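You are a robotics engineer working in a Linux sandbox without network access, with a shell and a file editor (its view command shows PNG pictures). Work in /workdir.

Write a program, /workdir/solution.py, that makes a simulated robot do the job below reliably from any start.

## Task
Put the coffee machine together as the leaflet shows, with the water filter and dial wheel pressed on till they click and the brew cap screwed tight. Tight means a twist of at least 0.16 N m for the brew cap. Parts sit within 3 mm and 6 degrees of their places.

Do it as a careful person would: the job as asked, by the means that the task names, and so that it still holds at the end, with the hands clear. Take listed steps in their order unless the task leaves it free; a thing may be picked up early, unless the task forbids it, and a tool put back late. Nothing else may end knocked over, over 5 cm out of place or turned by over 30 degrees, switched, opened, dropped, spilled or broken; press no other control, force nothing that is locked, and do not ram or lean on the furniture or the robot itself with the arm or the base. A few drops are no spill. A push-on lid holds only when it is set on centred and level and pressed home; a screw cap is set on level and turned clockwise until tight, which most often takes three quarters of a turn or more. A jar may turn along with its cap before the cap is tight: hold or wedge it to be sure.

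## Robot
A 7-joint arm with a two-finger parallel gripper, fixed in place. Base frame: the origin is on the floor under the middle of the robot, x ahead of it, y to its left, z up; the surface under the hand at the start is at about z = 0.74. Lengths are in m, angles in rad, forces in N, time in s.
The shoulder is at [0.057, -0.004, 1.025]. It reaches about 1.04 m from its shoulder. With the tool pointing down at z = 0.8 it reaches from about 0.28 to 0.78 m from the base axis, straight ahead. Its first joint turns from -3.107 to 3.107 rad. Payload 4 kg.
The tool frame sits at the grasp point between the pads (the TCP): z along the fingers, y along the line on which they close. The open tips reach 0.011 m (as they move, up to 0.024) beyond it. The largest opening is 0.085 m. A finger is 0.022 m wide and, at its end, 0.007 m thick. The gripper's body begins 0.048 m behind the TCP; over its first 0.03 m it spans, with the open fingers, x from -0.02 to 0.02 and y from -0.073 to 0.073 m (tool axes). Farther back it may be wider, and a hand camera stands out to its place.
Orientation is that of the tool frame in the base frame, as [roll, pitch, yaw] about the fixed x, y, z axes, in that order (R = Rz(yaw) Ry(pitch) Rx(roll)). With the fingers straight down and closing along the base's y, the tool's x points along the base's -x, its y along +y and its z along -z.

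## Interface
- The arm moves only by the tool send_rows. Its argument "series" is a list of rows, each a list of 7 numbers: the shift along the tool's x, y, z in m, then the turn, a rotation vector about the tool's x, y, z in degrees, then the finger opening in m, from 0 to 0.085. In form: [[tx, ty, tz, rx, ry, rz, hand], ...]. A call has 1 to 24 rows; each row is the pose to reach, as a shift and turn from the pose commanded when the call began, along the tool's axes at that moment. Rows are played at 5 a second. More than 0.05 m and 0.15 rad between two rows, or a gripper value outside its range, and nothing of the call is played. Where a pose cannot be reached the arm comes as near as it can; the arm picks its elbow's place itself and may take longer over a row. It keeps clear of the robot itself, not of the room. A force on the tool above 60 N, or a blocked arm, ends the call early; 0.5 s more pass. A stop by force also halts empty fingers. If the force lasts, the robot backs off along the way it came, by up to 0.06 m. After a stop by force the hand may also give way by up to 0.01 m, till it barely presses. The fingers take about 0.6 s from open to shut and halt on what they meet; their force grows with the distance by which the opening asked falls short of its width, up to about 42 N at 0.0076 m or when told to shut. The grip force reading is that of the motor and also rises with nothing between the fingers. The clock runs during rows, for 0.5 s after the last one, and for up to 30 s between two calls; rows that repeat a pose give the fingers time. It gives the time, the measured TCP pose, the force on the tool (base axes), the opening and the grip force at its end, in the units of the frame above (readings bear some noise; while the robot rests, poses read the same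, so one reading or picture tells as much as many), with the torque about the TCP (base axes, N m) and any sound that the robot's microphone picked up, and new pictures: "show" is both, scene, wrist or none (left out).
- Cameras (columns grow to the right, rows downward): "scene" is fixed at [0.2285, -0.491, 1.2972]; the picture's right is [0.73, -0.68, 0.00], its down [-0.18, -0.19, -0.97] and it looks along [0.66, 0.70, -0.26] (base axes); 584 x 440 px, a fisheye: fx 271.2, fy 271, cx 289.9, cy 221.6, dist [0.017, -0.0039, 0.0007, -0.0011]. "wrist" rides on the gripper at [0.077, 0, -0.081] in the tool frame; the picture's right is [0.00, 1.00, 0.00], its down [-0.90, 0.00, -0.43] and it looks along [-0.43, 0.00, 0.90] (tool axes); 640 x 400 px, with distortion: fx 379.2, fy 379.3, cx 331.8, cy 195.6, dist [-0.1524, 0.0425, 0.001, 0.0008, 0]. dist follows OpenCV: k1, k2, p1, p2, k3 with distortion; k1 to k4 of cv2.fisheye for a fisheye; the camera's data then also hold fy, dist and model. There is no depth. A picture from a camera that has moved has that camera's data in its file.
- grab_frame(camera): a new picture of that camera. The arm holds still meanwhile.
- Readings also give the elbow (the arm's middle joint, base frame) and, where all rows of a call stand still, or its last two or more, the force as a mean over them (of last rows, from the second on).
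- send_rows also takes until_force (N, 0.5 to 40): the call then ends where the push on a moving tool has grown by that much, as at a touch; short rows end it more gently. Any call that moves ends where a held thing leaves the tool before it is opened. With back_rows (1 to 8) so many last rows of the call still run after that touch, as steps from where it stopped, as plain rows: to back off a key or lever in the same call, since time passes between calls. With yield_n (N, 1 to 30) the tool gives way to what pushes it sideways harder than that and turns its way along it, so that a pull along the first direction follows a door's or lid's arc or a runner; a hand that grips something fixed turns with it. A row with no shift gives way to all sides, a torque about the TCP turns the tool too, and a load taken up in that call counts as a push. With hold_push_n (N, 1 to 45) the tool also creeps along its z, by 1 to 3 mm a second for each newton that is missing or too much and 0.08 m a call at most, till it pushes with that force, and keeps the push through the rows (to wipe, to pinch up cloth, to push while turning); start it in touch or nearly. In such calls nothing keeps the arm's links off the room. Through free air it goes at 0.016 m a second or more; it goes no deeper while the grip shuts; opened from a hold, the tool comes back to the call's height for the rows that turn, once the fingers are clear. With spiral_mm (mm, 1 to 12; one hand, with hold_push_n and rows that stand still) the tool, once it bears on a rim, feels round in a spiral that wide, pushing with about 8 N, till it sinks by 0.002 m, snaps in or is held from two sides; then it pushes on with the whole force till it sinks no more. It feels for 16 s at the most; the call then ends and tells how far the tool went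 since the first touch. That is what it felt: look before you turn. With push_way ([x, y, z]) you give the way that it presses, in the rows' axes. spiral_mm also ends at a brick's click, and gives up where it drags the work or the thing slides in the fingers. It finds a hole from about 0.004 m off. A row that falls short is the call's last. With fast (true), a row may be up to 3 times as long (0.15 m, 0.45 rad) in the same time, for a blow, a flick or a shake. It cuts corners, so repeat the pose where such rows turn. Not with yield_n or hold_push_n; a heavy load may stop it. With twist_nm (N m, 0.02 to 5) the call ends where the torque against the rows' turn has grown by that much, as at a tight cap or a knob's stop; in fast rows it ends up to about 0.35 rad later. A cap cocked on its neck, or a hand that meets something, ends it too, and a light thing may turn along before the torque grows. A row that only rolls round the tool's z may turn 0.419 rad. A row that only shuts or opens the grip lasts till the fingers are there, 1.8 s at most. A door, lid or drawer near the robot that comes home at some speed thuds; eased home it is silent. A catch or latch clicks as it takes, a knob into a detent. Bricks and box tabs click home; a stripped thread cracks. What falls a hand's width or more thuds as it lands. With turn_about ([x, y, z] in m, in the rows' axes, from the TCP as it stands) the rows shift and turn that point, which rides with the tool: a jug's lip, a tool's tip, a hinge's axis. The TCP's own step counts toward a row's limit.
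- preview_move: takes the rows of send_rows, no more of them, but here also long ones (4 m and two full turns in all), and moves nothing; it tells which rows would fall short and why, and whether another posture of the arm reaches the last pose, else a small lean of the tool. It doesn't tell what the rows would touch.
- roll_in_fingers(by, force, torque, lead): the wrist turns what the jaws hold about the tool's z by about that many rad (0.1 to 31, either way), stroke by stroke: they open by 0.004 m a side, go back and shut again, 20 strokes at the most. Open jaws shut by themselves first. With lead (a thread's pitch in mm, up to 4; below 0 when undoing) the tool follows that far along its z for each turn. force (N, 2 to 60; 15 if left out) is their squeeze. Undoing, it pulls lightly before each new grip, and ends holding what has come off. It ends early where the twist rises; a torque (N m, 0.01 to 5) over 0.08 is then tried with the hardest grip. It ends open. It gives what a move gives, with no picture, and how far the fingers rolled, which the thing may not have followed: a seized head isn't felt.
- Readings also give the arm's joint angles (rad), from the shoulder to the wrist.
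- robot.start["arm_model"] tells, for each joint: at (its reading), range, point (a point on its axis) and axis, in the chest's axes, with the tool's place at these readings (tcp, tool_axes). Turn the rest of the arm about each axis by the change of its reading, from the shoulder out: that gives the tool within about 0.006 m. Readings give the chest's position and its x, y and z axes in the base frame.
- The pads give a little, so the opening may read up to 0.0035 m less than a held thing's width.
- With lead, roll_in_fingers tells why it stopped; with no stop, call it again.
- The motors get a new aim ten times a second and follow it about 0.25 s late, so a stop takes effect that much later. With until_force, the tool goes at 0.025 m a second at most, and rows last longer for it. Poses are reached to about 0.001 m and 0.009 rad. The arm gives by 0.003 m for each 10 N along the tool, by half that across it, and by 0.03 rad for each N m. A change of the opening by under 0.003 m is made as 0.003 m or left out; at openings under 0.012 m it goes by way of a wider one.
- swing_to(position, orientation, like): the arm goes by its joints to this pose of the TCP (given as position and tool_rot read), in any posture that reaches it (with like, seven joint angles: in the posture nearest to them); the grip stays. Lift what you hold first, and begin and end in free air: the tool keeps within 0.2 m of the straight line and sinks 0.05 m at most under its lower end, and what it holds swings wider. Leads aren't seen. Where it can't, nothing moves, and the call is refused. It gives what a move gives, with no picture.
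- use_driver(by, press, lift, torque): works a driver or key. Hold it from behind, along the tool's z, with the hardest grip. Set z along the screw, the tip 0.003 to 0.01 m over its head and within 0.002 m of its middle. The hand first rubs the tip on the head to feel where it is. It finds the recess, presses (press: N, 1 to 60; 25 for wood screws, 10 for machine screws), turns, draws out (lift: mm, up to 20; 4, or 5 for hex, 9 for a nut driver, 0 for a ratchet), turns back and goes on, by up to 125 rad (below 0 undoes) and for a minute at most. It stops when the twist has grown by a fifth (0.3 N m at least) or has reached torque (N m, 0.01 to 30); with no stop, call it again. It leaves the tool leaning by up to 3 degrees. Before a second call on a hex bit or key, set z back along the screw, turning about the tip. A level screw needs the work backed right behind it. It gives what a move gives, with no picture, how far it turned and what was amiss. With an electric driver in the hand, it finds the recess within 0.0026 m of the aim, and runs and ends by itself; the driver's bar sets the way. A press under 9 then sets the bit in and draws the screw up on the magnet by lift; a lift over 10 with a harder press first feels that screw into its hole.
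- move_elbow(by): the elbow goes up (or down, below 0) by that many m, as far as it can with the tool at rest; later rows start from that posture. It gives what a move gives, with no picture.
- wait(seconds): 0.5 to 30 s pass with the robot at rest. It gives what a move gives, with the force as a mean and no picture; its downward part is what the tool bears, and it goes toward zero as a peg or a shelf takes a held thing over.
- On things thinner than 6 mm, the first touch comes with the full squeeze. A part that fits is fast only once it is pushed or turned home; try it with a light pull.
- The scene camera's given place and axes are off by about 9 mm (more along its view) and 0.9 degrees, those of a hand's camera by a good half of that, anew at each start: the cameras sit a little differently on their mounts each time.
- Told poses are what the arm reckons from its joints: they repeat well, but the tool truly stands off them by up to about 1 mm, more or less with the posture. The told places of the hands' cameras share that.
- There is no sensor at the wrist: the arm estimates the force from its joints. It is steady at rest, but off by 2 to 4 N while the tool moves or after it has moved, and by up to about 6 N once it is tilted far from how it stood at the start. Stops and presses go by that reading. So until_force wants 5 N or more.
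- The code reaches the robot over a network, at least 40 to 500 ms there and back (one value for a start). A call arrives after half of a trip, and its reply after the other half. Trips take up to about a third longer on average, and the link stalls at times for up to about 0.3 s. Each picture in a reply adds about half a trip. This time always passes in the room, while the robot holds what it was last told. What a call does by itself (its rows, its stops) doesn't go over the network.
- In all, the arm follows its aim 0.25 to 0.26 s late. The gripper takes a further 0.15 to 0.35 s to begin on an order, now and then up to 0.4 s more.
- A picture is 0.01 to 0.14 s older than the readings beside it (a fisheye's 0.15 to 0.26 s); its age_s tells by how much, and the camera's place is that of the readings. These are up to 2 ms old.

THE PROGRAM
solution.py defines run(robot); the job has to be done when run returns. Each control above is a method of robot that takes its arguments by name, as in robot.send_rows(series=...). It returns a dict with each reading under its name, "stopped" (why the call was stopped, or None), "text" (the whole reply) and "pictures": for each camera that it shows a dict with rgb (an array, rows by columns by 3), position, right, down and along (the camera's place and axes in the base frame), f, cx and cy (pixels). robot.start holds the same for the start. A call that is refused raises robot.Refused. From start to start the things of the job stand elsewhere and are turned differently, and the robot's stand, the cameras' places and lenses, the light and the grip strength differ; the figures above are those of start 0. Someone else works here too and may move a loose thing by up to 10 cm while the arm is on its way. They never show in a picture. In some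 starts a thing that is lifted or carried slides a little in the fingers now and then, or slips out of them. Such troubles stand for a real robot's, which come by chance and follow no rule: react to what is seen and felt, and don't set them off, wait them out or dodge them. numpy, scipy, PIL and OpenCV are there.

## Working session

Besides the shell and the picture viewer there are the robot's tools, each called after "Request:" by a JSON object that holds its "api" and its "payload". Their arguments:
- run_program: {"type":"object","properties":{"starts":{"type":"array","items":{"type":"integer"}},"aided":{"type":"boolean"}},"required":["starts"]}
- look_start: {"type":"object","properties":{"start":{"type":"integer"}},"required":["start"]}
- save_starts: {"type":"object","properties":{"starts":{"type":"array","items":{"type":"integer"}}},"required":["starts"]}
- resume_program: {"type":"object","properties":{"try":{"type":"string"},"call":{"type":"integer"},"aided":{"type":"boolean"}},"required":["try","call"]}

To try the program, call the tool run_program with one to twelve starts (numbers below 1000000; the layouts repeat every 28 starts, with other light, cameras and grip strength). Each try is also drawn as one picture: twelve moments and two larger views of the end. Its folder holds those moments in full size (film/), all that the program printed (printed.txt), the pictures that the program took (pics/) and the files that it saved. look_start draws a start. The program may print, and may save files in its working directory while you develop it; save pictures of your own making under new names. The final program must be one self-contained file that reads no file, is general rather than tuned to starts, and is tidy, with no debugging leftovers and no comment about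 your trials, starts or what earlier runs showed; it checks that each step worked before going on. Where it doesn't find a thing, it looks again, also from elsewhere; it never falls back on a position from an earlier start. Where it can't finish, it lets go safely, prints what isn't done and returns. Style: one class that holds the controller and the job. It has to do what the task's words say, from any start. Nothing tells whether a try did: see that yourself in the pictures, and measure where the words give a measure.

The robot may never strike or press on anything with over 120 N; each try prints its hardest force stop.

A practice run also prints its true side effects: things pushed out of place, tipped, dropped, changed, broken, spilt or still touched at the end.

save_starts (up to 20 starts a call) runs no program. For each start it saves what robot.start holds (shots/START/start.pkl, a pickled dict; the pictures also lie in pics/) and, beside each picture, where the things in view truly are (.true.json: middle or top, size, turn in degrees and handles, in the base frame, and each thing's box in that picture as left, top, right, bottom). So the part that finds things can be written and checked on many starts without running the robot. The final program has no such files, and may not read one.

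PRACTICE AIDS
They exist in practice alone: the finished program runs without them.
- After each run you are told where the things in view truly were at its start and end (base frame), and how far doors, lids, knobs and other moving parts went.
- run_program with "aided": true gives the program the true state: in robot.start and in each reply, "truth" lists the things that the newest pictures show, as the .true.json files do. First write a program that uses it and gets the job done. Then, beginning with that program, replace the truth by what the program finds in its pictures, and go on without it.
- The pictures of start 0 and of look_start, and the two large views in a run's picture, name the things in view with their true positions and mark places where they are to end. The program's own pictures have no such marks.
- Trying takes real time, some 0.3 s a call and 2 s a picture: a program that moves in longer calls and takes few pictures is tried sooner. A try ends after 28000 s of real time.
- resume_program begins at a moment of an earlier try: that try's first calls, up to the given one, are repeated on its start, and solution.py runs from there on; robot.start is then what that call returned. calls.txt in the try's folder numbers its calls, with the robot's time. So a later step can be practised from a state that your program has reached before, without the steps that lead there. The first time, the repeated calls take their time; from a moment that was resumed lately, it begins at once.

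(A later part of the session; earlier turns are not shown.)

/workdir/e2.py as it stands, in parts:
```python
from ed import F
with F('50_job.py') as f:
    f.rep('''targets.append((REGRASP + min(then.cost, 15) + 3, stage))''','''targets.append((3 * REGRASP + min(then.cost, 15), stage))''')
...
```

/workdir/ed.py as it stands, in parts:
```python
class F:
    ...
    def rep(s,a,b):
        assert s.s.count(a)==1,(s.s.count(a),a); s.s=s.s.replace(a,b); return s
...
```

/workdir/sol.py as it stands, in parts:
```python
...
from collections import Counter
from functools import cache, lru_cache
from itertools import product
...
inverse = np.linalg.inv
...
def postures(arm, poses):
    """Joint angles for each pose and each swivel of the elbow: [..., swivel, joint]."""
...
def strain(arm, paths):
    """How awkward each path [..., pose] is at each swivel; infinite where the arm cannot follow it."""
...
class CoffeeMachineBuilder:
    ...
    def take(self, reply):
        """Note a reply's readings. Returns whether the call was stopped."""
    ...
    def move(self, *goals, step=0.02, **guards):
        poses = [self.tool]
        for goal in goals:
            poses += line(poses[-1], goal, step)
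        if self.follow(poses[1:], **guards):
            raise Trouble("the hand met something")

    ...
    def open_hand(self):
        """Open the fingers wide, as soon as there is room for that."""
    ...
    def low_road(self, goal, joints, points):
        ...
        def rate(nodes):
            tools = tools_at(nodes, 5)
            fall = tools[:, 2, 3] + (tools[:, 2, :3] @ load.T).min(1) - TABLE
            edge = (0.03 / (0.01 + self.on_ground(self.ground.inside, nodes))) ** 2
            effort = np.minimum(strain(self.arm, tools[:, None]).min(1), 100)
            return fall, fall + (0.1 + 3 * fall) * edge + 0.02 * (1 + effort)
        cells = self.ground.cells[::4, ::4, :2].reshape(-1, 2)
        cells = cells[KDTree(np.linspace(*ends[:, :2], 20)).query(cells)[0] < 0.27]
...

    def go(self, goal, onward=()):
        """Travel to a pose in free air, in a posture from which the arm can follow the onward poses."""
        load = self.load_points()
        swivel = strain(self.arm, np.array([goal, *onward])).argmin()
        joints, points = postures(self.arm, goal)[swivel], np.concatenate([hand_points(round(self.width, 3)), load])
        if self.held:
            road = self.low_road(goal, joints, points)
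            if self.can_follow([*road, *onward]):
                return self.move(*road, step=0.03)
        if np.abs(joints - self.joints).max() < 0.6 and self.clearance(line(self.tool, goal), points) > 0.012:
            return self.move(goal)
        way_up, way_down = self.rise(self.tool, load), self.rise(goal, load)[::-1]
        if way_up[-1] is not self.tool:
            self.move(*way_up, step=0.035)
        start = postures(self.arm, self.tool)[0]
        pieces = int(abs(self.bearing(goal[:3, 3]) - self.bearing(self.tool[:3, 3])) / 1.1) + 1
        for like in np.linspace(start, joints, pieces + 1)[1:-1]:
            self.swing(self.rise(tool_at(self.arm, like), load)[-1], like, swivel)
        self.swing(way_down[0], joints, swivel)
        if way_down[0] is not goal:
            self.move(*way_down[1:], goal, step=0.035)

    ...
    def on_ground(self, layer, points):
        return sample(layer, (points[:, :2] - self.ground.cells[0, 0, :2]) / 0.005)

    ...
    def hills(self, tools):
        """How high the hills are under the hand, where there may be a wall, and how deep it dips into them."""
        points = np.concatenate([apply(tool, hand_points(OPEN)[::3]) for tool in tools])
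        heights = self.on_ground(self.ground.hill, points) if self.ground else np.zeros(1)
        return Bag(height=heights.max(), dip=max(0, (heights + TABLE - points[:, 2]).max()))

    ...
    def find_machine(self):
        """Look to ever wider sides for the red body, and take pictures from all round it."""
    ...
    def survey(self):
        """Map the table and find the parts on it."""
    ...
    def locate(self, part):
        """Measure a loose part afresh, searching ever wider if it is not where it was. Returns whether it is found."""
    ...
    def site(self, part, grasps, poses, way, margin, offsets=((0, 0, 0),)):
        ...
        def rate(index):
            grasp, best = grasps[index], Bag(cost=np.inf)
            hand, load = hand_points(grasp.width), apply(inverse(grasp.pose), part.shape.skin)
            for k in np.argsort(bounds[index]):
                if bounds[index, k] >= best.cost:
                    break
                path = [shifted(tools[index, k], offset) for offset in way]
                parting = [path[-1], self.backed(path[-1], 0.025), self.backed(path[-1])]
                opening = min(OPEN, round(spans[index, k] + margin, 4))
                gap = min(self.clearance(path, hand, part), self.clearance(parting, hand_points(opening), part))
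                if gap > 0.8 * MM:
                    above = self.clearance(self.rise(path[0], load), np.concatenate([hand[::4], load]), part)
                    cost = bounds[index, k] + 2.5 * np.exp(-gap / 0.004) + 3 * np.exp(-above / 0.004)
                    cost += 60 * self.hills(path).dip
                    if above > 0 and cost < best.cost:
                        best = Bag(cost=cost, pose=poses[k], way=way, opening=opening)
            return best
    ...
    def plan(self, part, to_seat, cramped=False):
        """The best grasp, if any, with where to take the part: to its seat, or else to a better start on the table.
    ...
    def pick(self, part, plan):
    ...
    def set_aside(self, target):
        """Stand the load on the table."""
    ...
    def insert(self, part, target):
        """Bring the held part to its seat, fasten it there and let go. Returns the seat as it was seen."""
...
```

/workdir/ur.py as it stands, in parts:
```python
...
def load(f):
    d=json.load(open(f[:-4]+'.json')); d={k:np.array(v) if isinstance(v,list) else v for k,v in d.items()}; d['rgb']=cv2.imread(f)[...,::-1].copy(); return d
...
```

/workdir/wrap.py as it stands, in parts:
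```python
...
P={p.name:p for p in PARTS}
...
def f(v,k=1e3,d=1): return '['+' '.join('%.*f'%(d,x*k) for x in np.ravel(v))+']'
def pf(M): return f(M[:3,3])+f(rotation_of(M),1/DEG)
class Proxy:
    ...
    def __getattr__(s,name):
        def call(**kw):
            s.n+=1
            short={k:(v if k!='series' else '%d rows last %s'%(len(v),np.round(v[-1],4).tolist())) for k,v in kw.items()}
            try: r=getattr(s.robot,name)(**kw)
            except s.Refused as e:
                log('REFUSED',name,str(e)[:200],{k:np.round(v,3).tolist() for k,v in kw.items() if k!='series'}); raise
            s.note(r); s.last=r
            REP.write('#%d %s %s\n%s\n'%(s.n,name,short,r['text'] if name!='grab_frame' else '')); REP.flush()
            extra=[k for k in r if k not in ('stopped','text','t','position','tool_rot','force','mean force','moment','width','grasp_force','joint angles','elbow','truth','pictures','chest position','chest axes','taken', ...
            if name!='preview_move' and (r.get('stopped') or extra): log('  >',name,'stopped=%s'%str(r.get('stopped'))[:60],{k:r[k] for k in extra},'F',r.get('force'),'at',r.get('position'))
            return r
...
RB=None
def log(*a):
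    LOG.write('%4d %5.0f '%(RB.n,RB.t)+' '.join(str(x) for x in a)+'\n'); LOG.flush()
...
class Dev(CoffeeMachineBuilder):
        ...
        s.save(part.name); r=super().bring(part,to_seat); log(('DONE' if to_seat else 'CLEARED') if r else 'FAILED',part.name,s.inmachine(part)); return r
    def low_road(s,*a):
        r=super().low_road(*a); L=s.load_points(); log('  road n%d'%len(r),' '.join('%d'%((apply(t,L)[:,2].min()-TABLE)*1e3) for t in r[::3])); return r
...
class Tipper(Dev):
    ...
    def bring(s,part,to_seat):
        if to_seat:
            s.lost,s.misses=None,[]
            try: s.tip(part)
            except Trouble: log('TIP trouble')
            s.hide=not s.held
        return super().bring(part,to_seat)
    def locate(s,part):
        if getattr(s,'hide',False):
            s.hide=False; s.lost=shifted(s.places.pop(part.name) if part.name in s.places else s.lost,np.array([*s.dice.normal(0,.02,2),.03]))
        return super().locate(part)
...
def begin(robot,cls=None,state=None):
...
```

```bash
cd /workdir; cat > e4.py <<'E'
from ed import F
with F('50_job.py') as f:
    f.rep('''                return self.move(*road, step=0.03)
''','''                for leg in np.array_split(road, len(road) // 14 + 1):
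                    self.move(*leg, step=0.03)
                    self.raise_elbow()
                return
''')
    f.rep('''    def go(self, goal, onward=()):''','''    def raise_elbow(self):
        """On a long turn the arm may let its elbow sag until the forearm could meet the machine."""
        wanted = postures(self.arm, self.tool)[strain(self.arm, self.tool[None]).argmin()]
        sag = self.arm.upper * (np.cos(wanted[1]) - np.cos(self.joints[1]))
        if sag > 0.05:
            with suppress(self.robot.Refused):
                self.take(self.robot.move_elbow(by=float(sag)))

    def go(self, goal, onward=()):''')
    f.rep('''            return fall, fall + (0.1 + 3 * fall) * edge + 0.02 * (1 + effort)
''','''            wall = self.on_ground(self.ground.hill, tools[:, :3, 3] - self.arm.hand * tools[:, :3, 2])
            return fall, fall + (0.1 + 3 * fall) * edge + 0.02 * (1 + effort) + 2 * wall
''')
    f.rep('''                    cost += 60 * self.hills(path).dip
''','''                    hills = self.hills([*path, parting[-1]])
                    cost += 60 * hills.dip + 40 * max(0, hills.height - 0.05)
''')
with F('00_head.py') as f:
    f.rep('from functools import','from contextlib import suppress\nfrom functools import')
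with F('wrap.py') as f:
    f.rep("'chest axes','taken',","'chest axes','hardest press of base, trunk or arm so far','stops so far','taken',")
    f.rep("s.hide=not s.held","s.hide=not s.held; s.was=s.lost")
    f.rep("else s.lost,np.array","else s.was,np.array")
    f.rep("    def low_road(s,*a):","""    def raise_elbow(s):
        n=RB.n; z=RB.last['elbow'][2]; t=s.tool; super().raise_elbow()
        if RB.n>n: log('  ELBOW',z,'->',RB.last['elbow'][2],'tool moved',pf(inverse(t)@s.tool))
    def low_road(s,*a):""")
E
python3 e4.py; python3 build.py; grep -n '.\{121,\}' sol.py; grep -n -A22 'def go(self' sol.py; cat > solution.py <<'E'
import sys
sys.path.insert(0,'/workdir')
import wrap
def run(robot):
    B=wrap.begin(robot); B.find_machine(); B.survey()
    for n in ('water filter',):
        p=wrap.P[n]
        for _ in range(3):
            B.open_hand(); B.locate(p); pl=B.plan(p,True)
            if pl.direct: break
            B.pick(p,pl); B.set_aside(pl.target)
E
```

```text
888:    def go(self, goal, onward=()):
889-        """Travel to a pose in free air, in a posture from which the arm can follow the onward poses."""
890-        load = self.load_points()
891-        swivel = strain(self.arm, np.array([goal, *onward])).argmin()
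892-        joints, points = postures(self.arm, goal)[swivel], np.concatenate([hand_points(round(self.width, 3)), load])
893-        if self.held:
894-            road = self.low_road(goal, joints, points)
895-            if self.can_follow([*road, *onward]):
896-                for leg in np.array_split(road, len(road) // 14 + 1):
897-                    self.move(*leg, step=0.03)
898-                    self.raise_elbow()
899-                return
900-        if np.abs(joints - self.joints).max() < 0.6 and self.clearance(line(self.tool, goal), points) > 0.012:
901-            return self.move(goal)
902-        way_up, way_down = self.rise(self.tool, load), self.rise(goal, load)[::-1]
903-        if way_up[-1] is not self.tool:
904-            self.move(*way_up, step=0.035)
905-        start = postures(self.arm, self.tool)[0]
906-        pieces = int(abs(self.bearing(goal[:3, 3]) - self.bearing(self.tool[:3, 3])) / 1.1) + 1
907-        for like in np.linspace(start, joints, pieces + 1)[1:-1]:
908-            self.swing(self.rise(tool_at(self.arm, like), load)[-1], like, swivel)
909-        self.swing(way_down[0], joints, swivel)
910-        if way_down[0] is not goal:
```

Request:
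{"api": "run_program", "payload": {"starts": [199,23], "aided": true}}

```text
start 199: the program ran to its end; ended at 91 s after 43 calls; force stops 0; side effects: none; picture: runs/036_start199/film.png
truly, at the start (base frame, m): coffee machine middle [0.34, 0.408, 0.811], turned -42.0 degrees; capsule bin middle [0.035, 0.515, 0.762], turned 66.0 degrees; drip cup middle [0.173, 0.49, 0.756], turned -18.0 degrees; drip grid middle [0.0, 0.649, 0.747], turned -34.0 degrees; water tank middle [0.603, 0.398, 0.797], turned -150.0 degrees; tank lid middle [0.688, 0.098, 0.752], turned -179.0 degrees; brew chamber middle [0.285, 0.639, 0.764], turned 101.0 degrees; coffee capsule middle [0.239, 0.708, 0.755], turned -166.0 degrees; coffee spout middle [0.473, 0.28, 0.756], turned -112.0 degrees; water filter middle [0.538, 0.218, 0.758], turned -125.0 degrees; brew cap middle [0.134, 0.631, 0.766], turned -26.0 degrees; dial wheel middle [0.619, 0.274, 0.749], turned -9.0 degrees
truly, at the end (base frame, m): coffee machine middle [0.34, 0.408, 0.811], turned -42.0 degrees; capsule bin middle [0.035, 0.515, 0.762], turned 66.0 degrees; drip cup middle [0.173, 0.49, 0.756], turned -18.0 degrees; drip grid middle [0.0, 0.649, 0.747], turned -34.0 degrees; water tank middle [0.603, 0.398, 0.797], turned -150.0 degrees; tank lid middle [0.688, 0.098, 0.752], turned -179.0 degrees; brew chamber middle [0.285, 0.639, 0.764], turned 101.0 degrees; coffee capsule middle [0.239, 0.708, 0.755], turned -166.0 degrees; coffee spout middle [0.473, 0.28, 0.756], turned -112.0 degrees; water filter middle [0.538, 0.218, 0.758], turned -125.0 degrees; brew cap middle [0.134, 0.631, 0.766], turned -26.0 degrees; dial wheel middle [0.619, 0.274, 0.749], turned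 -9.0 degrees

start 23: the program ran to its end; ended at 101 s after 47 calls; force stops 0; side effects: none; picture: runs/036_start23/film.png
truly, at the start (base frame, m): coffee machine middle [0.434, -0.047, 0.811], turned -7.0 degrees; capsule bin middle [0.661, 0.289, 0.762], turned -45.0 degrees; drip cup middle [0.547, 0.269, 0.756], turned -21.0 degrees; drip grid middle [0.636, 0.419, 0.747], turned -170.0 degrees; water tank middle [0.731, -0.018, 0.797], turned 170.0 degrees; tank lid middle [0.551, -0.412, 0.752], turned -68.0 degrees; brew chamber middle [0.342, 0.268, 0.764], turned -38.0 degrees; coffee capsule middle [0.325, 0.418, 0.755], turned 117.0 degrees; coffee spout middle [0.553, -0.277, 0.756], turned 99.0 degrees; water filter middle [0.404, -0.283, 0.758], turned -6.0 degrees; brew cap middle [0.575, 0.147, 0.766], turned 153.0 degrees; dial wheel middle [0.569, -0.222, 0.749], turned 0.0 degrees
truly, at the end (base frame, m): coffee machine middle [0.434, -0.047, 0.811], turned -7.0 degrees; capsule bin middle [0.661, 0.289, 0.762], turned -45.0 degrees; drip cup middle [0.547, 0.269, 0.756], turned -21.0 degrees; drip grid middle [0.636, 0.419, 0.747], turned -170.0 degrees; water tank middle [0.731, -0.018, 0.797], turned 170.0 degrees; tank lid middle [0.551, -0.412, 0.752], turned -68.0 degrees; brew chamber middle [0.342, 0.268, 0.764], turned -38.0 degrees; coffee capsule middle [0.325, 0.418, 0.755], turned 117.0 degrees; coffee spout middle [0.553, -0.277, 0.756], turned 99.0 degrees; water filter middle [0.404, -0.283, 0.758], turned -6.0 degrees; brew cap middle [0.575, 0.147, 0.766], turned 153.0 degrees; dial wheel middle [0.569, -0.222, 0.749], turned 0.0 degrees
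```

```bash
cd /workdir; cat > solution.py <<'E'
import sys
sys.path.insert(0,'/workdir')
import wrap
def run(robot):
    B=wrap.begin(robot); B.find_machine(); B.survey()
    p=wrap.P['water filter']
    B.open_hand(); B.locate(p); pl=B.plan(p,False); B.pick(p,pl); B.set_aside(pl.target)
E
```

```text
(no output)
```

Request:
{"api": "run_program", "payload": {"starts": [199,23], "aided": true}}

```text
start 199: the program ran to its end; ended at 148 s after 67 calls; force stops 0; side effects: none; picture: runs/037_start199/film.png
truly, at the start (base frame, m): coffee machine middle [0.34, 0.408, 0.811], turned -42.0 degrees; capsule bin middle [0.035, 0.515, 0.762], turned 66.0 degrees; drip cup middle [0.173, 0.49, 0.756], turned -18.0 degrees; drip grid middle [0.0, 0.649, 0.747], turned -34.0 degrees; water tank middle [0.603, 0.398, 0.797], turned -150.0 degrees; tank lid middle [0.688, 0.098, 0.752], turned -179.0 degrees; brew chamber middle [0.285, 0.639, 0.764], turned 101.0 degrees; coffee capsule middle [0.239, 0.708, 0.755], turned -166.0 degrees; coffee spout middle [0.473, 0.28, 0.756], turned -112.0 degrees; water filter middle [0.538, 0.218, 0.758], turned -125.0 degrees; brew cap middle [0.134, 0.631, 0.766], turned -26.0 degrees; dial wheel middle [0.619, 0.274, 0.749], turned -9.0 degrees
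truly, at the end (base frame, m): coffee machine middle [0.34, 0.408, 0.811], turned -42.0 degrees; capsule bin middle [0.035, 0.515, 0.762], turned 66.0 degrees; drip cup middle [0.173, 0.49, 0.756], turned -18.0 degrees; drip grid middle [0.0, 0.649, 0.747], turned -34.0 degrees; water tank middle [0.603, 0.398, 0.797], turned -150.0 degrees; tank lid middle [0.688, 0.098, 0.752], turned -179.0 degrees; brew chamber middle [0.285, 0.639, 0.764], turned 101.0 degrees; coffee capsule middle [0.239, 0.708, 0.755], turned -166.0 degrees; coffee spout middle [0.473, 0.28, 0.756], turned -112.0 degrees; water filter middle [0.529, 0.14, 0.789], turned -71.0 degrees; brew cap middle [0.134, 0.631, 0.766], turned -26.0 degrees; dial wheel middle [0.619, 0.274, 0.749], turned -9.0 degrees

start 23: the program ran to its end; ended at 142 s after 67 calls; force stops 0; side effects: none; picture: runs/037_start23/film.png
truly, at the start (base frame, m): coffee machine middle [0.434, -0.047, 0.811], turned -7.0 degrees; capsule bin middle [0.661, 0.289, 0.762], turned -45.0 degrees; drip cup middle [0.547, 0.269, 0.756], turned -21.0 degrees; drip grid middle [0.636, 0.419, 0.747], turned -170.0 degrees; water tank middle [0.731, -0.018, 0.797], turned 170.0 degrees; tank lid middle [0.551, -0.412, 0.752], turned -68.0 degrees; brew chamber middle [0.342, 0.268, 0.764], turned -38.0 degrees; coffee capsule middle [0.325, 0.418, 0.755], turned 117.0 degrees; coffee spout middle [0.553, -0.277, 0.756], turned 99.0 degrees; water filter middle [0.404, -0.283, 0.758], turned -6.0 degrees; brew cap middle [0.575, 0.147, 0.766], turned 153.0 degrees; dial wheel middle [0.569, -0.222, 0.749], turned 0.0 degrees
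truly, at the end (base frame, m): coffee machine middle [0.434, -0.047, 0.811], turned -7.0 degrees; capsule bin middle [0.661, 0.289, 0.762], turned -45.0 degrees; drip cup middle [0.547, 0.269, 0.756], turned -21.0 degrees; drip grid middle [0.636, 0.419, 0.747], turned -170.0 degrees; water tank middle [0.731, -0.018, 0.797], turned 170.0 degrees; tank lid middle [0.551, -0.412, 0.752], turned -68.0 degrees; brew chamber middle [0.342, 0.268, 0.764], turned -38.0 degrees; coffee capsule middle [0.325, 0.418, 0.755], turned 117.0 degrees; coffee spout middle [0.553, -0.277, 0.756], turned 99.0 degrees; water filter middle [0.38, -0.28, 0.789], turned 50.0 degrees; brew cap middle [0.575, 0.147, 0.766], turned 153.0 degrees; dial wheel middle [0.569, -0.222, 0.749], turned 0.0 degrees
```

```bash
cd /workdir; for d in runs/037*; do tail -n +3 $d/log.txt | cut -c1-170; grep -o 'elbow: .*' $d/replies.txt | tail -12 | awk '{printf "%s ", $4}'; echo; grep -A14 'move_elbow' $d/replies.txt | grep -vE 'chest|force|moment' | head -12; done
```

```text
  43    92 located water filter [567 258 758] up90 err[0.6 0.1 0.0] tilt90 e0.72 c0.91
  43    92 plan w36 lean-60 at[0 3 34] g0.3 s0.9 t2.1 STAGE 3s
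  54   119 picked width 36.0 force 38.5
  54   119   road n49 30 25 25 25 25 25 25 25 26 25 25 25 25 24 25 25 20
  58   130   ELBOW 1.2371 -> 1.3021 tool moved [0.3 -0.5 0.3][-0.1 -0.0 0.0]
  61   137   load same [0.4 -0.4] t0.1 e0.70>0.69 err[0.4 -0.3 -0.2] tilt1
  65   144   > send_rows stopped=stopped in row 14: the force on the tool changed by as much  {} F [-1.5, -3.0, 0.6] at [0.5351, 0.125, 0.7855]
  65   144   advance short 2.7 off [-0.5 0.4 2.7] F [-1.5 -3.0 0.6]
  65   144   letgo at [260.7 -144.0 -11.3][0.2 -0.2 62.0] F [-1.5 -3.0 0.6]
1.345] 1.297] 1.2371] 1.3021] 1.2501] 1.1739] 1.1739] 1.1742] 1.1742] 1.1589] 1.1589] 1.1652] 
#58 move_elbow {'by': 0.07070060335092168}
t: 130.1
position: [0.5322, 0.1713, 0.8075]
tool_rot: [-2.384, 0.073, -0.082]
width: 0.036
joint angles: [-0.175, 0.855, -0.127, 1.765, -0.942, 0.862, 0.733]
elbow: [0.371, -0.0599, 1.3021]
#59 send_rows {'series': '13 rows last [0.0047, -0.0015, -0.0105, 11.2018, -5.1841, -56.808, 0.0]'}
t: 133.4
position: [0.5378, 0.1643, 0.8162]
  47   103 located water filter [353 -278 758] up90 err[-2.1 0.1 0.0] tilt90 e0.77 c0.92
  47   103 plan w14 lean-60 at[0 3 88] g0.3 s0.8 t2.1 STAGE 3s
  57   122 picked width 14.0 force 25.9
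  57   122   road n35 29 25 28 27 28 29 28 28 27 26 25 26
  62   134   ELBOW 1.204 -> 1.2679 tool moved [0.1 -0.4 -0.3][0.0 -0.1 0.1]
  63   134   load same [1.0 -0.7] t0.2 e0.47>0.48 err[-0.2 -0.2 -2.6] tilt0
  65   139   advance short 0.1 off [-0.4 0.5 0.1] F [-1.5 -0.5 3.1]
  65   139   letgo at [-84.6 -309.4 -13.9][-0.2 0.2 146.5] F [-1.5 -0.5 3.1]
1.2311] 1.2281] 1.2281] 1.244] 1.2179] 1.2281] 1.204] 1.2679] 1.2679] 1.2509] 1.25] 1.2589] 
#62 move_elbow {'by': 0.0680163376673352}
t: 134.3
position: [0.3916, -0.2667, 0.8601]
tool_rot: [3.128, -1.047, -2.26]
width: 0.014
joint angles: [0.101, 0.949, 0.372, 1.644, 0.609, 1.25, -2.456]
elbow: [0.4022, 0.0289, 1.2679]
#63 grab_frame {'camera': 'wrist'}

#64 send_rows {'series': '3 rows last [-0.0003, 0.0003, -0.0003, 0.3358, 0.0096, 0.2559, 0.0]'}
```

```bash
cd /workdir; cp -r src src_v11; cp sol.py solution.py; python3 -c "import ast,sys; ast.parse(open('solution.py').read())"; python3 -m pyflakes solution.py 2>&1 | head
```

```text
python3.13: No module named pyflakes
```

Request:
{"api": "run_program", "payload": {"starts": [420,449,478,507,540,571,600,631,662,695]}}

```text
start 420: the program ran to its end; ended at 1063 s after 439 calls; force stops 0; side effects: none; picture: runs/038_start420/film.png
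truly, at the start (base frame, m): coffee machine middle [0.426, -0.056, 0.811], turned -71.0 degrees; capsule bin middle [0.395, 0.453, 0.762], turned 109.0 degrees; drip cup middle [0.442, 0.184, 0.756], turned -113.0 degrees; drip grid middle [0.448, 0.316, 0.747], turned 79.0 degrees; water tank middle [0.503, -0.27, 0.797], turned 11.0 degrees; tank lid middle [0.47, -0.477, 0.752], turned 119.0 degrees; brew chamber middle [0.612, 0.344, 0.764], turned -76.0 degrees; coffee capsule middle [0.315, 0.149, 0.755], turned 47.0 degrees; coffee spout middle [0.587, -0.385, 0.756], turned 112.0 degrees; water filter middle [0.315, -0.28, 0.758], turned -76.0 degrees; brew cap middle [0.653, 0.116, 0.766], turned 59.0 degrees; dial wheel middle [0.495, -0.387, 0.749], turned 15.0 degrees
truly, at the end (base frame, m): coffee machine middle [0.427, -0.056, 0.811], turned -71.0 degrees; drip cup middle [0.346, -0.028, 0.763], turned 109.0 degrees; drip grid middle [0.346, -0.028, 0.78], turned 109.0 degrees; water tank middle [0.514, -0.088, 0.804], turned -71.0 degrees; tank lid middle [0.514, -0.087, 0.868], turned 109.0 degrees; coffee spout middle [0.378, -0.017, 0.874], turned -71.0 degrees; water filter middle [0.514, -0.088, 0.801], turned -159.0 degrees; brew cap middle [0.476, 0.016, 0.901], turned -91.0 degrees; dial wheel middle [0.394, -0.134, 0.78], turned 79.0 degrees
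The coffee machine is put together.

start 449: the program ran to its end; ended at 1186 s after 512 calls; force stops 0; side effects: none; picture: runs/038_start449/film.png
truly, at the start (base frame, m): coffee machine middle [0.497, -0.137, 0.811], turned -90.0 degrees; capsule bin middle [0.369, 0.041, 0.762], turned 167.0 degrees; drip cup middle [0.644, 0.321, 0.756], turned -122.0 degrees; drip grid middle [0.632, 0.043, 0.747], turned 81.0 degrees; water tank middle [0.521, -0.513, 0.797], turned 17.0 degrees; tank lid middle [0.751, -0.289, 0.752], turned -9.0 degrees; brew chamber middle [0.479, 0.336, 0.764], turned -34.0 degrees; coffee capsule middle [0.521, 0.033, 0.755], turned -171.0 degrees; coffee spout middle [0.515, -0.382, 0.756], turned -78.0 degrees; water filter middle [0.646, -0.386, 0.758], turned -62.0 degrees; brew cap middle [0.398, 0.184, 0.766], turned -107.0 degrees; dial wheel middle [0.34, -0.311, 0.749], turned -142.0 degrees
truly, at the end (base frame, m): coffee machine middle [0.497, -0.137, 0.811], turned -90.0 degrees; capsule bin middle [0.506, -0.085, 0.79], turned -90.0 degrees; drip cup middle [0.429, -0.085, 0.763], turned 90.0 degrees; drip grid middle [0.429, -0.085, 0.78], turned 90.0 degrees; water tank middle [0.569, -0.196, 0.804], turned 90.0 degrees; tank lid middle [0.569, -0.196, 0.868], turned -91.0 degrees; coffee spout middle [0.464, -0.085, 0.874], turned -90.0 degrees; water filter middle [0.569, -0.196, 0.801], turned 10.0 degrees; brew cap middle [0.567, -0.085, 0.901], turned -61.0 degrees; dial wheel middle [0.441, -0.2, 0.78], turned -141.0 degrees; leaflet middle [0.815, 0.043, 0.873], turned -88.0 degrees
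drip cup: it slipped out of the fingers
drip grid: it slipped out of the fingers
The coffee machine is put together.

start 478: the program ran to its end; ended at 1123 s after 525 calls; force stops 0; side effects: none; picture: runs/038_start478/film.png
truly, at the start (base frame, m): coffee machine middle [0.463, -0.083, 0.811], turned -90.0 degrees; capsule bin middle [0.346, 0.097, 0.762], turned 118.0 degrees; drip cup middle [0.611, 0.341, 0.756], turned -16.0 degrees; drip grid middle [0.388, 0.228, 0.747], turned -20.0 degrees; water tank middle [0.599, -0.312, 0.797], turned -5.0 degrees; tank lid middle [0.58, -0.417, 0.752], turned 150.0 degrees; brew chamber middle [0.692, -0.053, 0.764], turned 136.0 degrees; coffee capsule middle [0.31, 0.273, 0.755], turned 119.0 degrees; coffee spout middle [0.306, -0.105, 0.756], turned 14.0 degrees; water filter middle [0.632, -0.18, 0.758], turned -96.0 degrees; brew cap middle [0.554, 0.16, 0.766], turned 59.0 degrees; dial wheel middle [0.337, -0.334, 0.749], turned -116.0 degrees
truly, at the end (base frame, m): coffee machine middle [0.463, -0.083, 0.811], turned -90.0 degrees; capsule bin middle [0.473, -0.032, 0.79], turned -90.0 degrees; drip cup middle [0.397, -0.031, 0.763], turned -90.0 degrees; drip grid middle [0.397, -0.031, 0.78], turned -90.0 degrees; water tank middle [0.536, -0.142, 0.804], turned -90.0 degrees; tank lid middle [0.536, -0.141, 0.868], turned 90.0 degrees; coffee spout middle [0.43, -0.031, 0.874], turned -90.0 degrees; water filter middle [0.536, -0.142, 0.801], turned -174.0 degrees; brew cap middle [0.534, -0.031, 0.901], turned 166.0 degrees; dial wheel middle [0.407, -0.146, 0.78], turned 20.0 degrees
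drip grid: it has slid in the fingers
coffee capsule: it slipped out of the fingers
coffee spout: it slipped out of the fingers
The coffee machine is put together.

start 507: the program ran to its end; ended at 955 s after 420 calls; force stops 0; side effects: none; picture: runs/038_start507/film.png
truly, at the start (base frame, m): coffee machine middle [0.34, 0.408, 0.811], turned -42.0 degrees; capsule bin middle [0.035, 0.515, 0.762], turned 66.0 degrees; drip cup middle [0.173, 0.49, 0.756], turned -18.0 degrees; drip grid middle [0.0, 0.649, 0.747], turned -34.0 degrees; water tank middle [0.603, 0.398, 0.797], turned -150.0 degrees; tank lid middle [0.688, 0.098, 0.752], turned -179.0 degrees; brew chamber middle [0.285, 0.639, 0.764], turned 101.0 degrees; coffee capsule middle [0.239, 0.708, 0.755], turned -166.0 degrees; coffee spout middle [0.473, 0.28, 0.756], turned -112.0 degrees; water filter middle [0.538, 0.218, 0.758], turned -125.0 degrees; brew cap middle [0.134, 0.631, 0.766], turned -26.0 degrees; dial wheel middle [0.619, 0.274, 0.749], turned -9.0 degrees
truly, at the end (base frame, m): coffee machine middle [0.34, 0.409, 0.811], turned -42.0 degrees; drip cup middle [0.256, 0.393, 0.763], turned 138.0 degrees; drip grid middle [0.257, 0.393, 0.78], turned -42.0 degrees; water tank middle [0.432, 0.422, 0.804], turned -42.0 degrees; tank lid middle [0.432, 0.422, 0.868], turned -42.0 degrees; coffee spout middle [0.279, 0.418, 0.874], turned -42.0 degrees; water filter middle [0.432, 0.422, 0.801], turned -134.0 degrees; brew cap middle [0.348, 0.495, 0.901], turned -169.0 degrees; dial wheel middle [0.349, 0.325, 0.78], turned -27.0 degrees; leaflet middle [0.431, 0.781, 0.873], turned -45.0 degrees
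The coffee machine is put together.

start 540: the program ran to its end; ended at 984 s after 460 calls; force stops 0; side effects: none; picture: runs/038_start540/film.png
truly, at the start (base frame, m): coffee machine middle [0.535, 0.138, 0.811], turned 10.0 degrees; capsule bin middle [0.316, 0.38, 0.762], turned -151.0 degrees; drip cup middle [0.339, 0.19, 0.756], turned -42.0 degrees; drip grid middle [0.416, 0.38, 0.747], turned -170.0 degrees; water tank middle [0.296, -0.02, 0.797], turned 18.0 degrees; tank lid middle [0.534, -0.071, 0.752], turned 27.0 degrees; brew chamber middle [0.605, 0.491, 0.764], turned 77.0 degrees; coffee capsule middle [0.358, 0.47, 0.755], turned -54.0 degrees; coffee spout middle [0.654, -0.049, 0.756], turned -127.0 degrees; water filter middle [0.527, -0.199, 0.758], turned -120.0 degrees; brew cap middle [0.555, 0.348, 0.766], turned -132.0 degrees; dial wheel middle [0.368, -0.136, 0.749], turned 11.0 degrees
truly, at the end (base frame, m): coffee machine middle [0.535, 0.138, 0.811], turned 10.0 degrees; drip grid middle [0.495, 0.063, 0.78], turned -171.0 degrees; water tank middle [0.581, 0.219, 0.804], turned -171.0 degrees; tank lid middle [0.581, 0.219, 0.868], turned -171.0 degrees; coffee spout middle [0.489, 0.097, 0.874], turned 10.0 degrees; water filter middle [0.581, 0.219, 0.801], turned 97.0 degrees; brew cap middle [0.472, 0.199, 0.901], turned 0.0 degrees; dial wheel middle [0.606, 0.094, 0.78], turned -39.0 degrees; leaflet middle [0.796, 0.29, 0.873], turned -87.0 degrees
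drip grid: it is no longer where it was
The coffee machine is put together.

start 571: the program ran to its end; ended at 1037 s after 454 calls; force stops 0; side effects: none; picture: runs/038_start571/film.png
truly, at the start (base frame, m): coffee machine middle [0.422, -0.006, 0.811], turned -94.0 degrees; capsule bin middle [0.633, 0.151, 0.762], turned -5.0 degrees; drip cup middle [0.295, 0.16, 0.756], turned -97.0 degrees; drip grid middle [0.343, 0.256, 0.747], turned 16.0 degrees; water tank middle [0.571, -0.392, 0.797], turned 148.0 degrees; tank lid middle [0.381, -0.429, 0.752], turned 127.0 degrees; brew chamber middle [0.625, 0.428, 0.764], turned -22.0 degrees; coffee capsule middle [0.26, 0.033, 0.755], turned -136.0 degrees; coffee spout middle [0.621, -0.108, 0.756], turned 145.0 degrees; water filter middle [0.683, -0.206, 0.758], turned -25.0 degrees; brew cap middle [0.512, 0.165, 0.766], turned -105.0 degrees; dial wheel middle [0.342, -0.278, 0.749], turned 60.0 degrees
truly, at the end (base frame, m): coffee machine middle [0.422, -0.006, 0.811], turned -94.0 degrees; drip cup middle [0.358, 0.05, 0.763], turned -94.0 degrees; drip grid middle [0.359, 0.049, 0.78], turned -94.0 degrees; water tank middle [0.489, -0.071, 0.804], turned 86.0 degrees; tank lid middle [0.489, -0.07, 0.868], turned -94.0 degrees; coffee spout middle [0.393, 0.047, 0.875], turned -94.0 degrees; water filter middle [0.489, -0.071, 0.801], turned -15.0 degrees; brew cap middle [0.495, 0.041, 0.901], turned 13.0 degrees; dial wheel middle [0.362, -0.066, 0.78], turned 160.0 degrees
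The coffee machine is put together.

start 600: the program ran to its end; ended at 11 s after 7 calls; force stops 0; side effects: none; picture: runs/038_start600/film.png
truly, at the start (base frame, m): coffee machine middle [0.479, 0.367, 0.811], turned -145.0 degrees; capsule bin middle [0.004, 0.613, 0.762], turned -114.0 degrees; drip cup middle [0.41, 0.622, 0.756], turned 150.0 degrees; drip grid middle [0.112, 0.67, 0.747], turned -100.0 degrees; water tank middle [0.634, 0.116, 0.797], turned -168.0 degrees; tank lid middle [0.739, 0.368, 0.752], turned 122.0 degrees; brew chamber middle [0.248, 0.737, 0.764], turned 36.0 degrees; coffee capsule middle [0.235, 0.433, 0.755], turned -178.0 degrees; coffee spout middle [0.29, 0.262, 0.756], turned -13.0 degrees; water filter middle [0.661, 0.233, 0.758], turned 138.0 degrees; brew cap middle [0.248, 0.618, 0.766], turned -69.0 degrees; dial wheel middle [0.482, 0.108, 0.749], turned -61.0 degrees
truly, at the end (base frame, m): coffee machine middle [0.479, 0.367, 0.811], turned -145.0 degrees; capsule bin middle [0.004, 0.613, 0.762], turned -114.0 degrees; drip cup middle [0.41, 0.622, 0.756], turned 150.0 degrees; drip grid middle [0.112, 0.67, 0.747], turned -100.0 degrees; water tank middle [0.634, 0.116, 0.797], turned -168.0 degrees; tank lid middle [0.739, 0.368, 0.752], turned 122.0 degrees; brew chamber middle [0.248, 0.737, 0.764], turned 36.0 degrees; coffee capsule middle [0.235, 0.433, 0.755], turned -178.0 degrees; coffee spout middle [0.29, 0.262, 0.756], turned -13.0 degrees; water filter middle [0.661, 0.233, 0.758], turned 138.0 degrees; brew cap middle [0.248, 0.618, 0.766], turned -69.0 degrees; dial wheel middle [0.482, 0.108, 0.749], turned -61.0 degrees
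the hand met something
Not done: capsule bin, drip cup, drip grid, dial wheel, water tank, water filter, tank lid, brew chamber, coffee capsule, brew cap, coffee spout.

start 631: the program ran to its end; ended at 1396 s after 656 calls; force stops 0; side effects: none; picture: runs/038_start631/film.png
truly, at the start (base frame, m): coffee machine middle [0.507, 0.302, 0.811], turned -63.0 degrees; capsule bin middle [0.239, 0.365, 0.762], turned -64.0 degrees; drip cup middle [0.354, 0.427, 0.756], turned -136.0 degrees; drip grid middle [0.101, 0.58, 0.747], turned 63.0 degrees; water tank middle [0.805, 0.351, 0.797], turned 170.0 degrees; tank lid middle [0.754, 0.18, 0.752], turned 27.0 degrees; brew chamber middle [0.169, 0.709, 0.764], turned 4.0 degrees; coffee capsule middle [0.215, 0.508, 0.755], turned 118.0 degrees; coffee spout middle [0.628, 0.11, 0.756], turned -56.0 degrees; water filter middle [0.677, 0.071, 0.758], turned -135.0 degrees; brew cap middle [0.322, 0.528, 0.766], turned -154.0 degrees; dial wheel middle [0.524, 0.022, 0.749], turned -3.0 degrees
truly, at the end (base frame, m): coffee machine middle [0.507, 0.302, 0.811], turned -63.0 degrees; capsule bin middle [0.492, 0.353, 0.79], turned -63.0 degrees; drip cup middle [0.424, 0.318, 0.763], turned -63.0 degrees; drip grid middle [0.424, 0.318, 0.78], turned 117.0 degrees; water tank middle [0.598, 0.282, 0.804], turned 117.0 degrees; tank lid middle [0.598, 0.283, 0.868], turned 117.0 degrees; coffee spout middle [0.454, 0.333, 0.874], turned -63.0 degrees; water filter middle [0.598, 0.282, 0.801], turned 28.0 degrees; brew cap middle [0.546, 0.38, 0.901], turned 85.0 degrees; dial wheel middle [0.486, 0.22, 0.78], turned 20.0 degrees; leaflet middle [0.548, 0.7, 0.873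], turned -46.0 degrees
water tank: it has slid in the fingers
brew chamber: the fingers missed it
brew chamber: it slipped out of the fingers
coffee capsule: it slipped out of the fingers
coffee capsule: it has slid in the fingers
coffee capsule: it has slid in the fingers
coffee capsule: it slipped out of the fingers
The coffee machine is put together.

start 662: the program ran to its end; ended at 996 s after 459 calls; force stops 0; side effects: none; picture: runs/038_start662/film.png
truly, at the start (base frame, m): coffee machine middle [0.411, 0.37, 0.811], turned -45.0 degrees; capsule bin middle [0.12, 0.38, 0.762], turned -96.0 degrees; drip cup middle [0.05, 0.632, 0.756], turned 80.0 degrees; drip grid middle [0.154, 0.502, 0.747], turned -159.0 degrees; water tank middle [0.796, 0.246, 0.797], turned -62.0 degrees; tank lid middle [0.53, 0.151, 0.752], turned 95.0 degrees; brew chamber middle [0.299, 0.654, 0.764], turned 38.0 degrees; coffee spout middle [0.672, 0.462, 0.756], turned -125.0 degrees; water filter middle [0.716, 0.069, 0.758], turned 61.0 degrees; brew cap middle [0.214, 0.305, 0.766], turned 61.0 degrees; dial wheel middle [0.709, 0.183, 0.749], turned 77.0 degrees
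truly, at the end (base frame, m): coffee machine middle [0.411, 0.37, 0.811], turned -45.0 degrees; capsule bin middle [0.38, 0.414, 0.79], turned -45.0 degrees; drip cup middle [0.326, 0.36, 0.763], turned -45.0 degrees; drip grid middle [0.327, 0.36, 0.78], turned 135.0 degrees; water tank middle [0.504, 0.379, 0.804], turned -45.0 degrees; tank lid middle [0.504, 0.379, 0.868], turned -45.0 degrees; coffee spout middle [0.35, 0.383, 0.874], turned -45.0 degrees; water filter middle [0.504, 0.379, 0.801], turned -119.0 degrees; brew cap middle [0.424, 0.456, 0.901], turned 121.0 degrees; dial wheel middle [0.415, 0.286, 0.78], turned 121.0 degrees
The coffee machine is put together.

start 695: the program ran to its end; ended at 1400 s after 638 calls; force stops 0; side effects: none; picture: runs/038_start695/film.png
truly, at the start (base frame, m): coffee machine middle [0.434, -0.047, 0.811], turned -7.0 degrees; capsule bin middle [0.661, 0.289, 0.762], turned -45.0 degrees; drip cup middle [0.547, 0.269, 0.756], turned -21.0 degrees; drip grid middle [0.636, 0.419, 0.747], turned -170.0 degrees; water tank middle [0.731, -0.018, 0.797], turned 170.0 degrees; tank lid middle [0.551, -0.412, 0.752], turned -68.0 degrees; brew chamber middle [0.342, 0.268, 0.764], turned -38.0 degrees; coffee capsule middle [0.325, 0.418, 0.755], turned 117.0 degrees; coffee spout middle [0.553, -0.277, 0.756], turned 99.0 degrees; water filter middle [0.404, -0.283, 0.758], turned -6.0 degrees; brew cap middle [0.575, 0.147, 0.766], turned 153.0 degrees; dial wheel middle [0.569, -0.222, 0.749], turned 0.0 degrees
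truly, at the end (base frame, m): coffee machine middle [0.434, -0.047, 0.811], turned -7.0 degrees; capsule bin middle [0.384, -0.032, 0.79], turned -7.0 degrees; drip cup middle [0.374, -0.107, 0.763], turned -7.0 degrees; drip grid middle [0.375, -0.107, 0.78], turned 173.0 degrees; water tank middle [0.501, 0.018, 0.804], turned 173.0 degrees; tank lid middle [0.502, 0.018, 0.868], turned -6.0 degrees; coffee spout middle [0.378, -0.074, 0.874], turned -7.0 degrees; water filter middle [0.501, 0.018, 0.801], turned -53.0 degrees; brew cap middle [0.39, 0.029, 0.901], turned -109.0 degrees; dial wheel middle [0.489, -0.11, 0.78], turned 144.0 degrees
drip cup: it has slid in the fingers
drip grid: it is no longer where it was
drip grid: it slipped out of the fingers
water filter: it slipped out of the fingers
coffee capsule: it slipped out of the fingers
The coffee machine is put together.
```

```bash
cd /workdir; cat runs/038_start600/calls.txt; ls runs/038_start600 runs/038_start600/pics runs/038_start600/film; cat runs/038_start600/printed.txt; head -c 1500 runs/038_start600/pics/*wrist.json
```

```text
1 2.6 s swing_to
2 2.7 s grab_frame
3 6.2 s send_rows
4 6.3 s grab_frame
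5 9.9 s send_rows
6 10.9 s send_rows
runs/038_start600:
calls.txt
film
film.png
pics
printed.txt
solution.py

runs/038_start600/film:
00_0s.png
01_0s.png
02_0s.png
03_6s.png
04_6s.png
05_6s.png
06_6s.png
07_6s.png
08_6s.png
09_11s.png
10_11s.png
11_11s.png

runs/038_start600/pics:
000_scene.json
000_scene.png
000_wrist.json
000_wrist.png
002_wrist.json
002_wrist.png
005_wrist.json
005_wrist.png
the hand met something
Not done: capsule bin, drip cup, drip grid, dial wheel, water tank, water filter, tank lid, brew chamber, coffee capsule, brew cap, coffee spout.
==> runs/038_start600/pics/000_wrist.json <==
{"position": [-0.0967, 0.375, 1.1832], "right": [-0.0009, 1.0, -0.0005], "down": [0.9027, 0.0011, 0.4302], "along": [0.4302, -0.0001, -0.9027], "f": 379.2, "cx": 331.8, "cy": 195.6, "fy": 379.3, "dist": [-0.1524, 0.0425, 0.001, 0.0008, 0], "model": "radial", "age_s": 0.034}
==> runs/038_start600/pics/002_wrist.json <==
{"position": [-0.0549, 0.5375, 1.2092], "right": [-0.207, 0.9784, -0.0023], "down": [0.9694, 0.2053, 0.1349], "along": [0.1324, 0.0257, -0.9909], "f": 379.2, "cx": 331.8, "cy": 195.6, "fy": 379.3, "dist": [-0.1524, 0.0425, 0.001, 0.0008, 0], "model": "radial", "age_s": 0.027}
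==> runs/038_start600/pics/005_wrist.json <==
{"position": [0.2029, 0.5314, 1.2096], "right": [0.2549, 0.967, -0.0041], "down": [0.9596, -0.2524, 0.1245], "along": [0.1194, -0.0357, -0.9922], "f": 379.2, "cx": 331.8, "cy": 195.6, "fy": 379.3, "dist": [-0.1524, 0.0425, 0.001, 0.0008, 0], "model": "radial", "age_s": 0.025}
```

View /workdir/runs/038_start600/film.png

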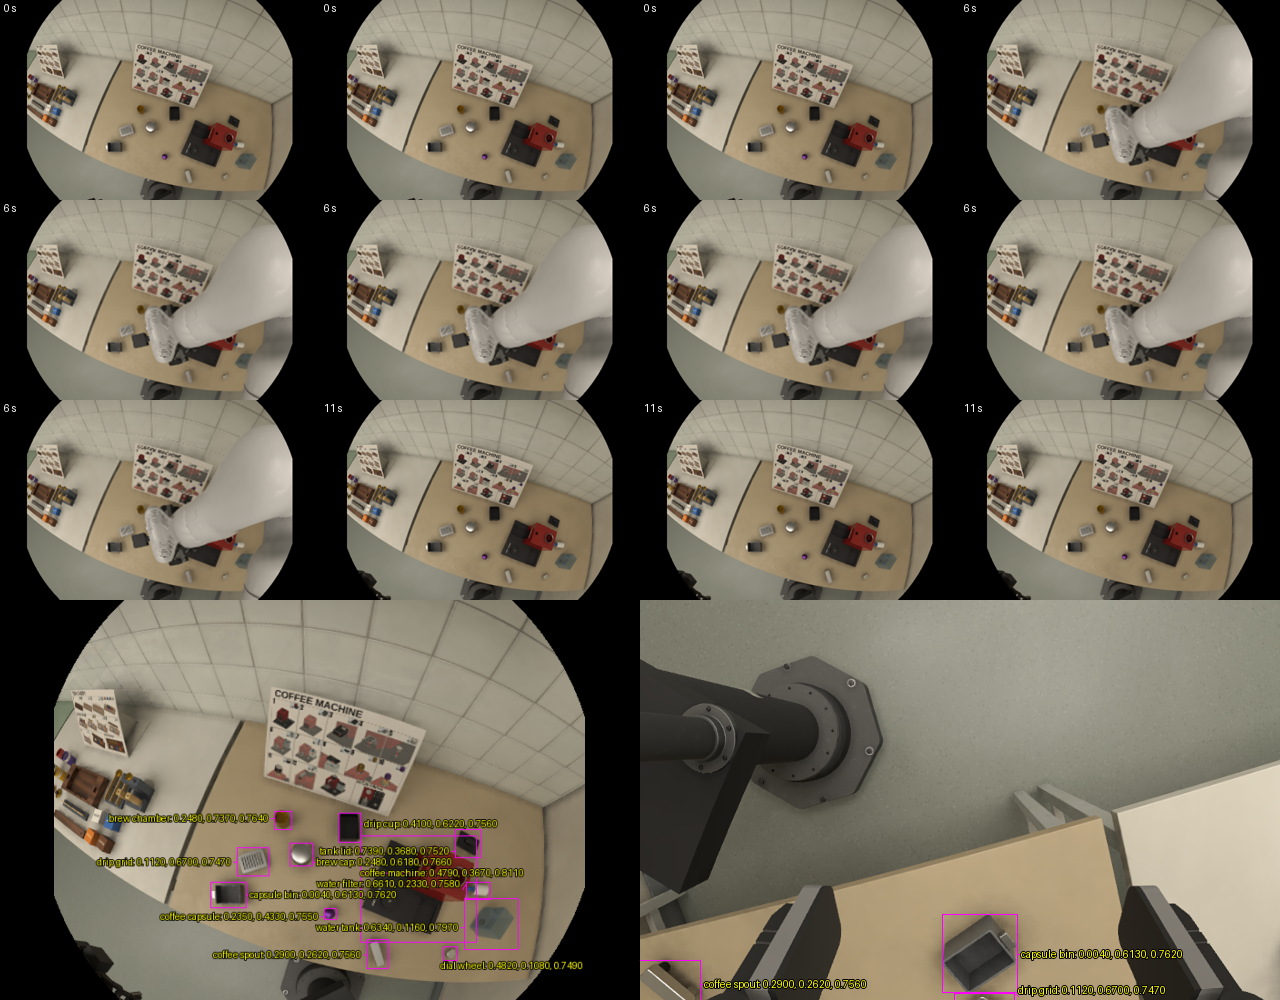

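```bash
cd /workdir; cp solution.py solution_v11.py; cat > solution.py <<'E'
import sys
sys.path.insert(0,'/workdir')
import wrap
def run(robot):
    B=wrap.begin(robot)
    try: B.find_machine()
    except wrap.Trouble as e: print(e)
E
python3 - <<'E'
import pickle,glob,json,numpy as np
seen={}
for d in glob.glob('/workdir/shots/*'):
    k=int(d.split('/')[-1]); s=pickle.load(open(d+'/start.pkl','rb'))
    seen.setdefault(k%28,[]).append((k,s['position'],s['pictures']['scene']['position']))
for k in sorted(seen):
    n,p,c=seen[k][0]
    f=glob.glob('/workdir/shots/%d/pics/*scene.true.json'%n); t=json.load(open(f[0])); t=t if isinstance(t,list) else t.get('things',t)
    m=[x for x in t if x['name']=='coffee machine']; m=m and m[0]['centre']
    b=lambda v:int(np.degrees(np.arctan2(v[1],v[0]-.06)))
    print(k,len(seen[k]),'hand',[b(x[1]) for x in seen[k]],'cam',np.round(c,2),b(c),'machine',m and b(m))
print({k:v for k,v in s['pictures']['scene'].items() if k!='rgb'})
E
```

```text
0 6 hand [-17, 39, -7, 2, 8, 49] cam [ 0.41 -0.5   1.29] -54 machine -8
1 4 hand [-11, -40, -32, -25] cam [0.41 0.64 1.45] 61 machine -17
2 4 hand [47, -19, -24, -4] cam [0.39 0.5  1.45] 56 machine -11
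3 5 hand [18, 68, 106, 67, 98] cam [ 0.22 -0.49  1.3 ] -72 machine 55
4 4 hand [46, 29, 74, 14] cam [0.06 0.65 1.45] 90 machine 48
5 5 hand [33, 22, 42, -14, -37] cam [ 0.39 -0.5   1.45] -56 machine -12
6 7 hand [-47, -34, -49, -56, -38, -1, -38] cam [0.41 0.64 1.46] 61 machine -15
7 5 hand [105, 80, 34, 84, 86] cam [ 0.23 -0.49  1.45] -71 machine 49
8 3 hand [-26, 28, 76] cam [0.4  0.64 1.46] 61 machine 16
9 3 hand [4, 3, -2] cam [0.06 0.5  1.29] 90 machine 6
10 4 hand [36, 77, 83, 68] cam [0.4  0.65 1.29] 62 machine 48
11 4 hand [0, 21, 54, -2] cam [0.05 0.49 1.45] 91 machine 0
12 3 hand [60, 76, 13] cam [0.39 0.5  1.45] 56 machine 41
13 6 hand [55, 80, 18, 13, 58, 41] cam [0.22 0.64 1.45] 76 machine 35
14 3 hand [7, -48, 2] cam [ 0.41 -0.49  1.46] -54 machine -13
15 3 hand [21, 26, 23] cam [0.23 0.64 1.45] 75 machine 34
16 4 hand [-16, 36, 12, 30] cam [ 0.4  -0.49  1.3 ] -55 machine 3
17 4 hand [0, 32, 51, 40] cam [ 0.41 -0.49  1.3 ] -54 machine -13
18 3 hand [48, 0, 63] cam [0.22 0.65 1.29] 75 machine 46
19 3 hand [61, 26, 73] cam [0.39 0.64 1.45] 62 machine 42
20 7 hand [31, -23, 42, -32, 4, 56, 30] cam [ 0.41 -0.5   1.45] -54 machine 6
21 5 hand [-26, -14, 58, -1, 39] cam [0.41 0.49 1.46] 54 machine 1
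22 5 hand [-28, 59, 5, 30, 2] cam [0.06 0.65 1.45] 90 machine -1
23 4 hand [-14, -33, -36, -16] cam [0.23 0.5  1.29] 71 machine -7
24 5 hand [-36, -26, 29, 2, -32] cam [0.39 0.49 1.45] 55 machine -5
25 4 hand [74, 75, 32, 18] cam [0.4  0.65 1.29] 62 machine 41
26 5 hand [103, 103, 91, 65, 111] cam [0.22 0.65 1.29] 76 machine 45
27 8 hand [9, 29, 22, 62, -31, 33, -29, 44] cam [ 0.41 -0.49  1.3 ] -54 machine 2
{'position': array([0.218 , 0.6417, 1.291 ]), 'right': array([-0.9736,  0.2284,  0.    ]), 'down': array([ 0.1698,  0.7237, -0.6689]), 'along': array([-0.1528, -0.6513, -0.7433]), 'f': 271.2, 'cx': 289.9, 'cy': 221.6, 'fy': 271.0, 'dist': array([ 0.017 , -0.0039,  0.0007, -0.0011]), 'model': 'fisheye', 'age_s': 0.225}
```

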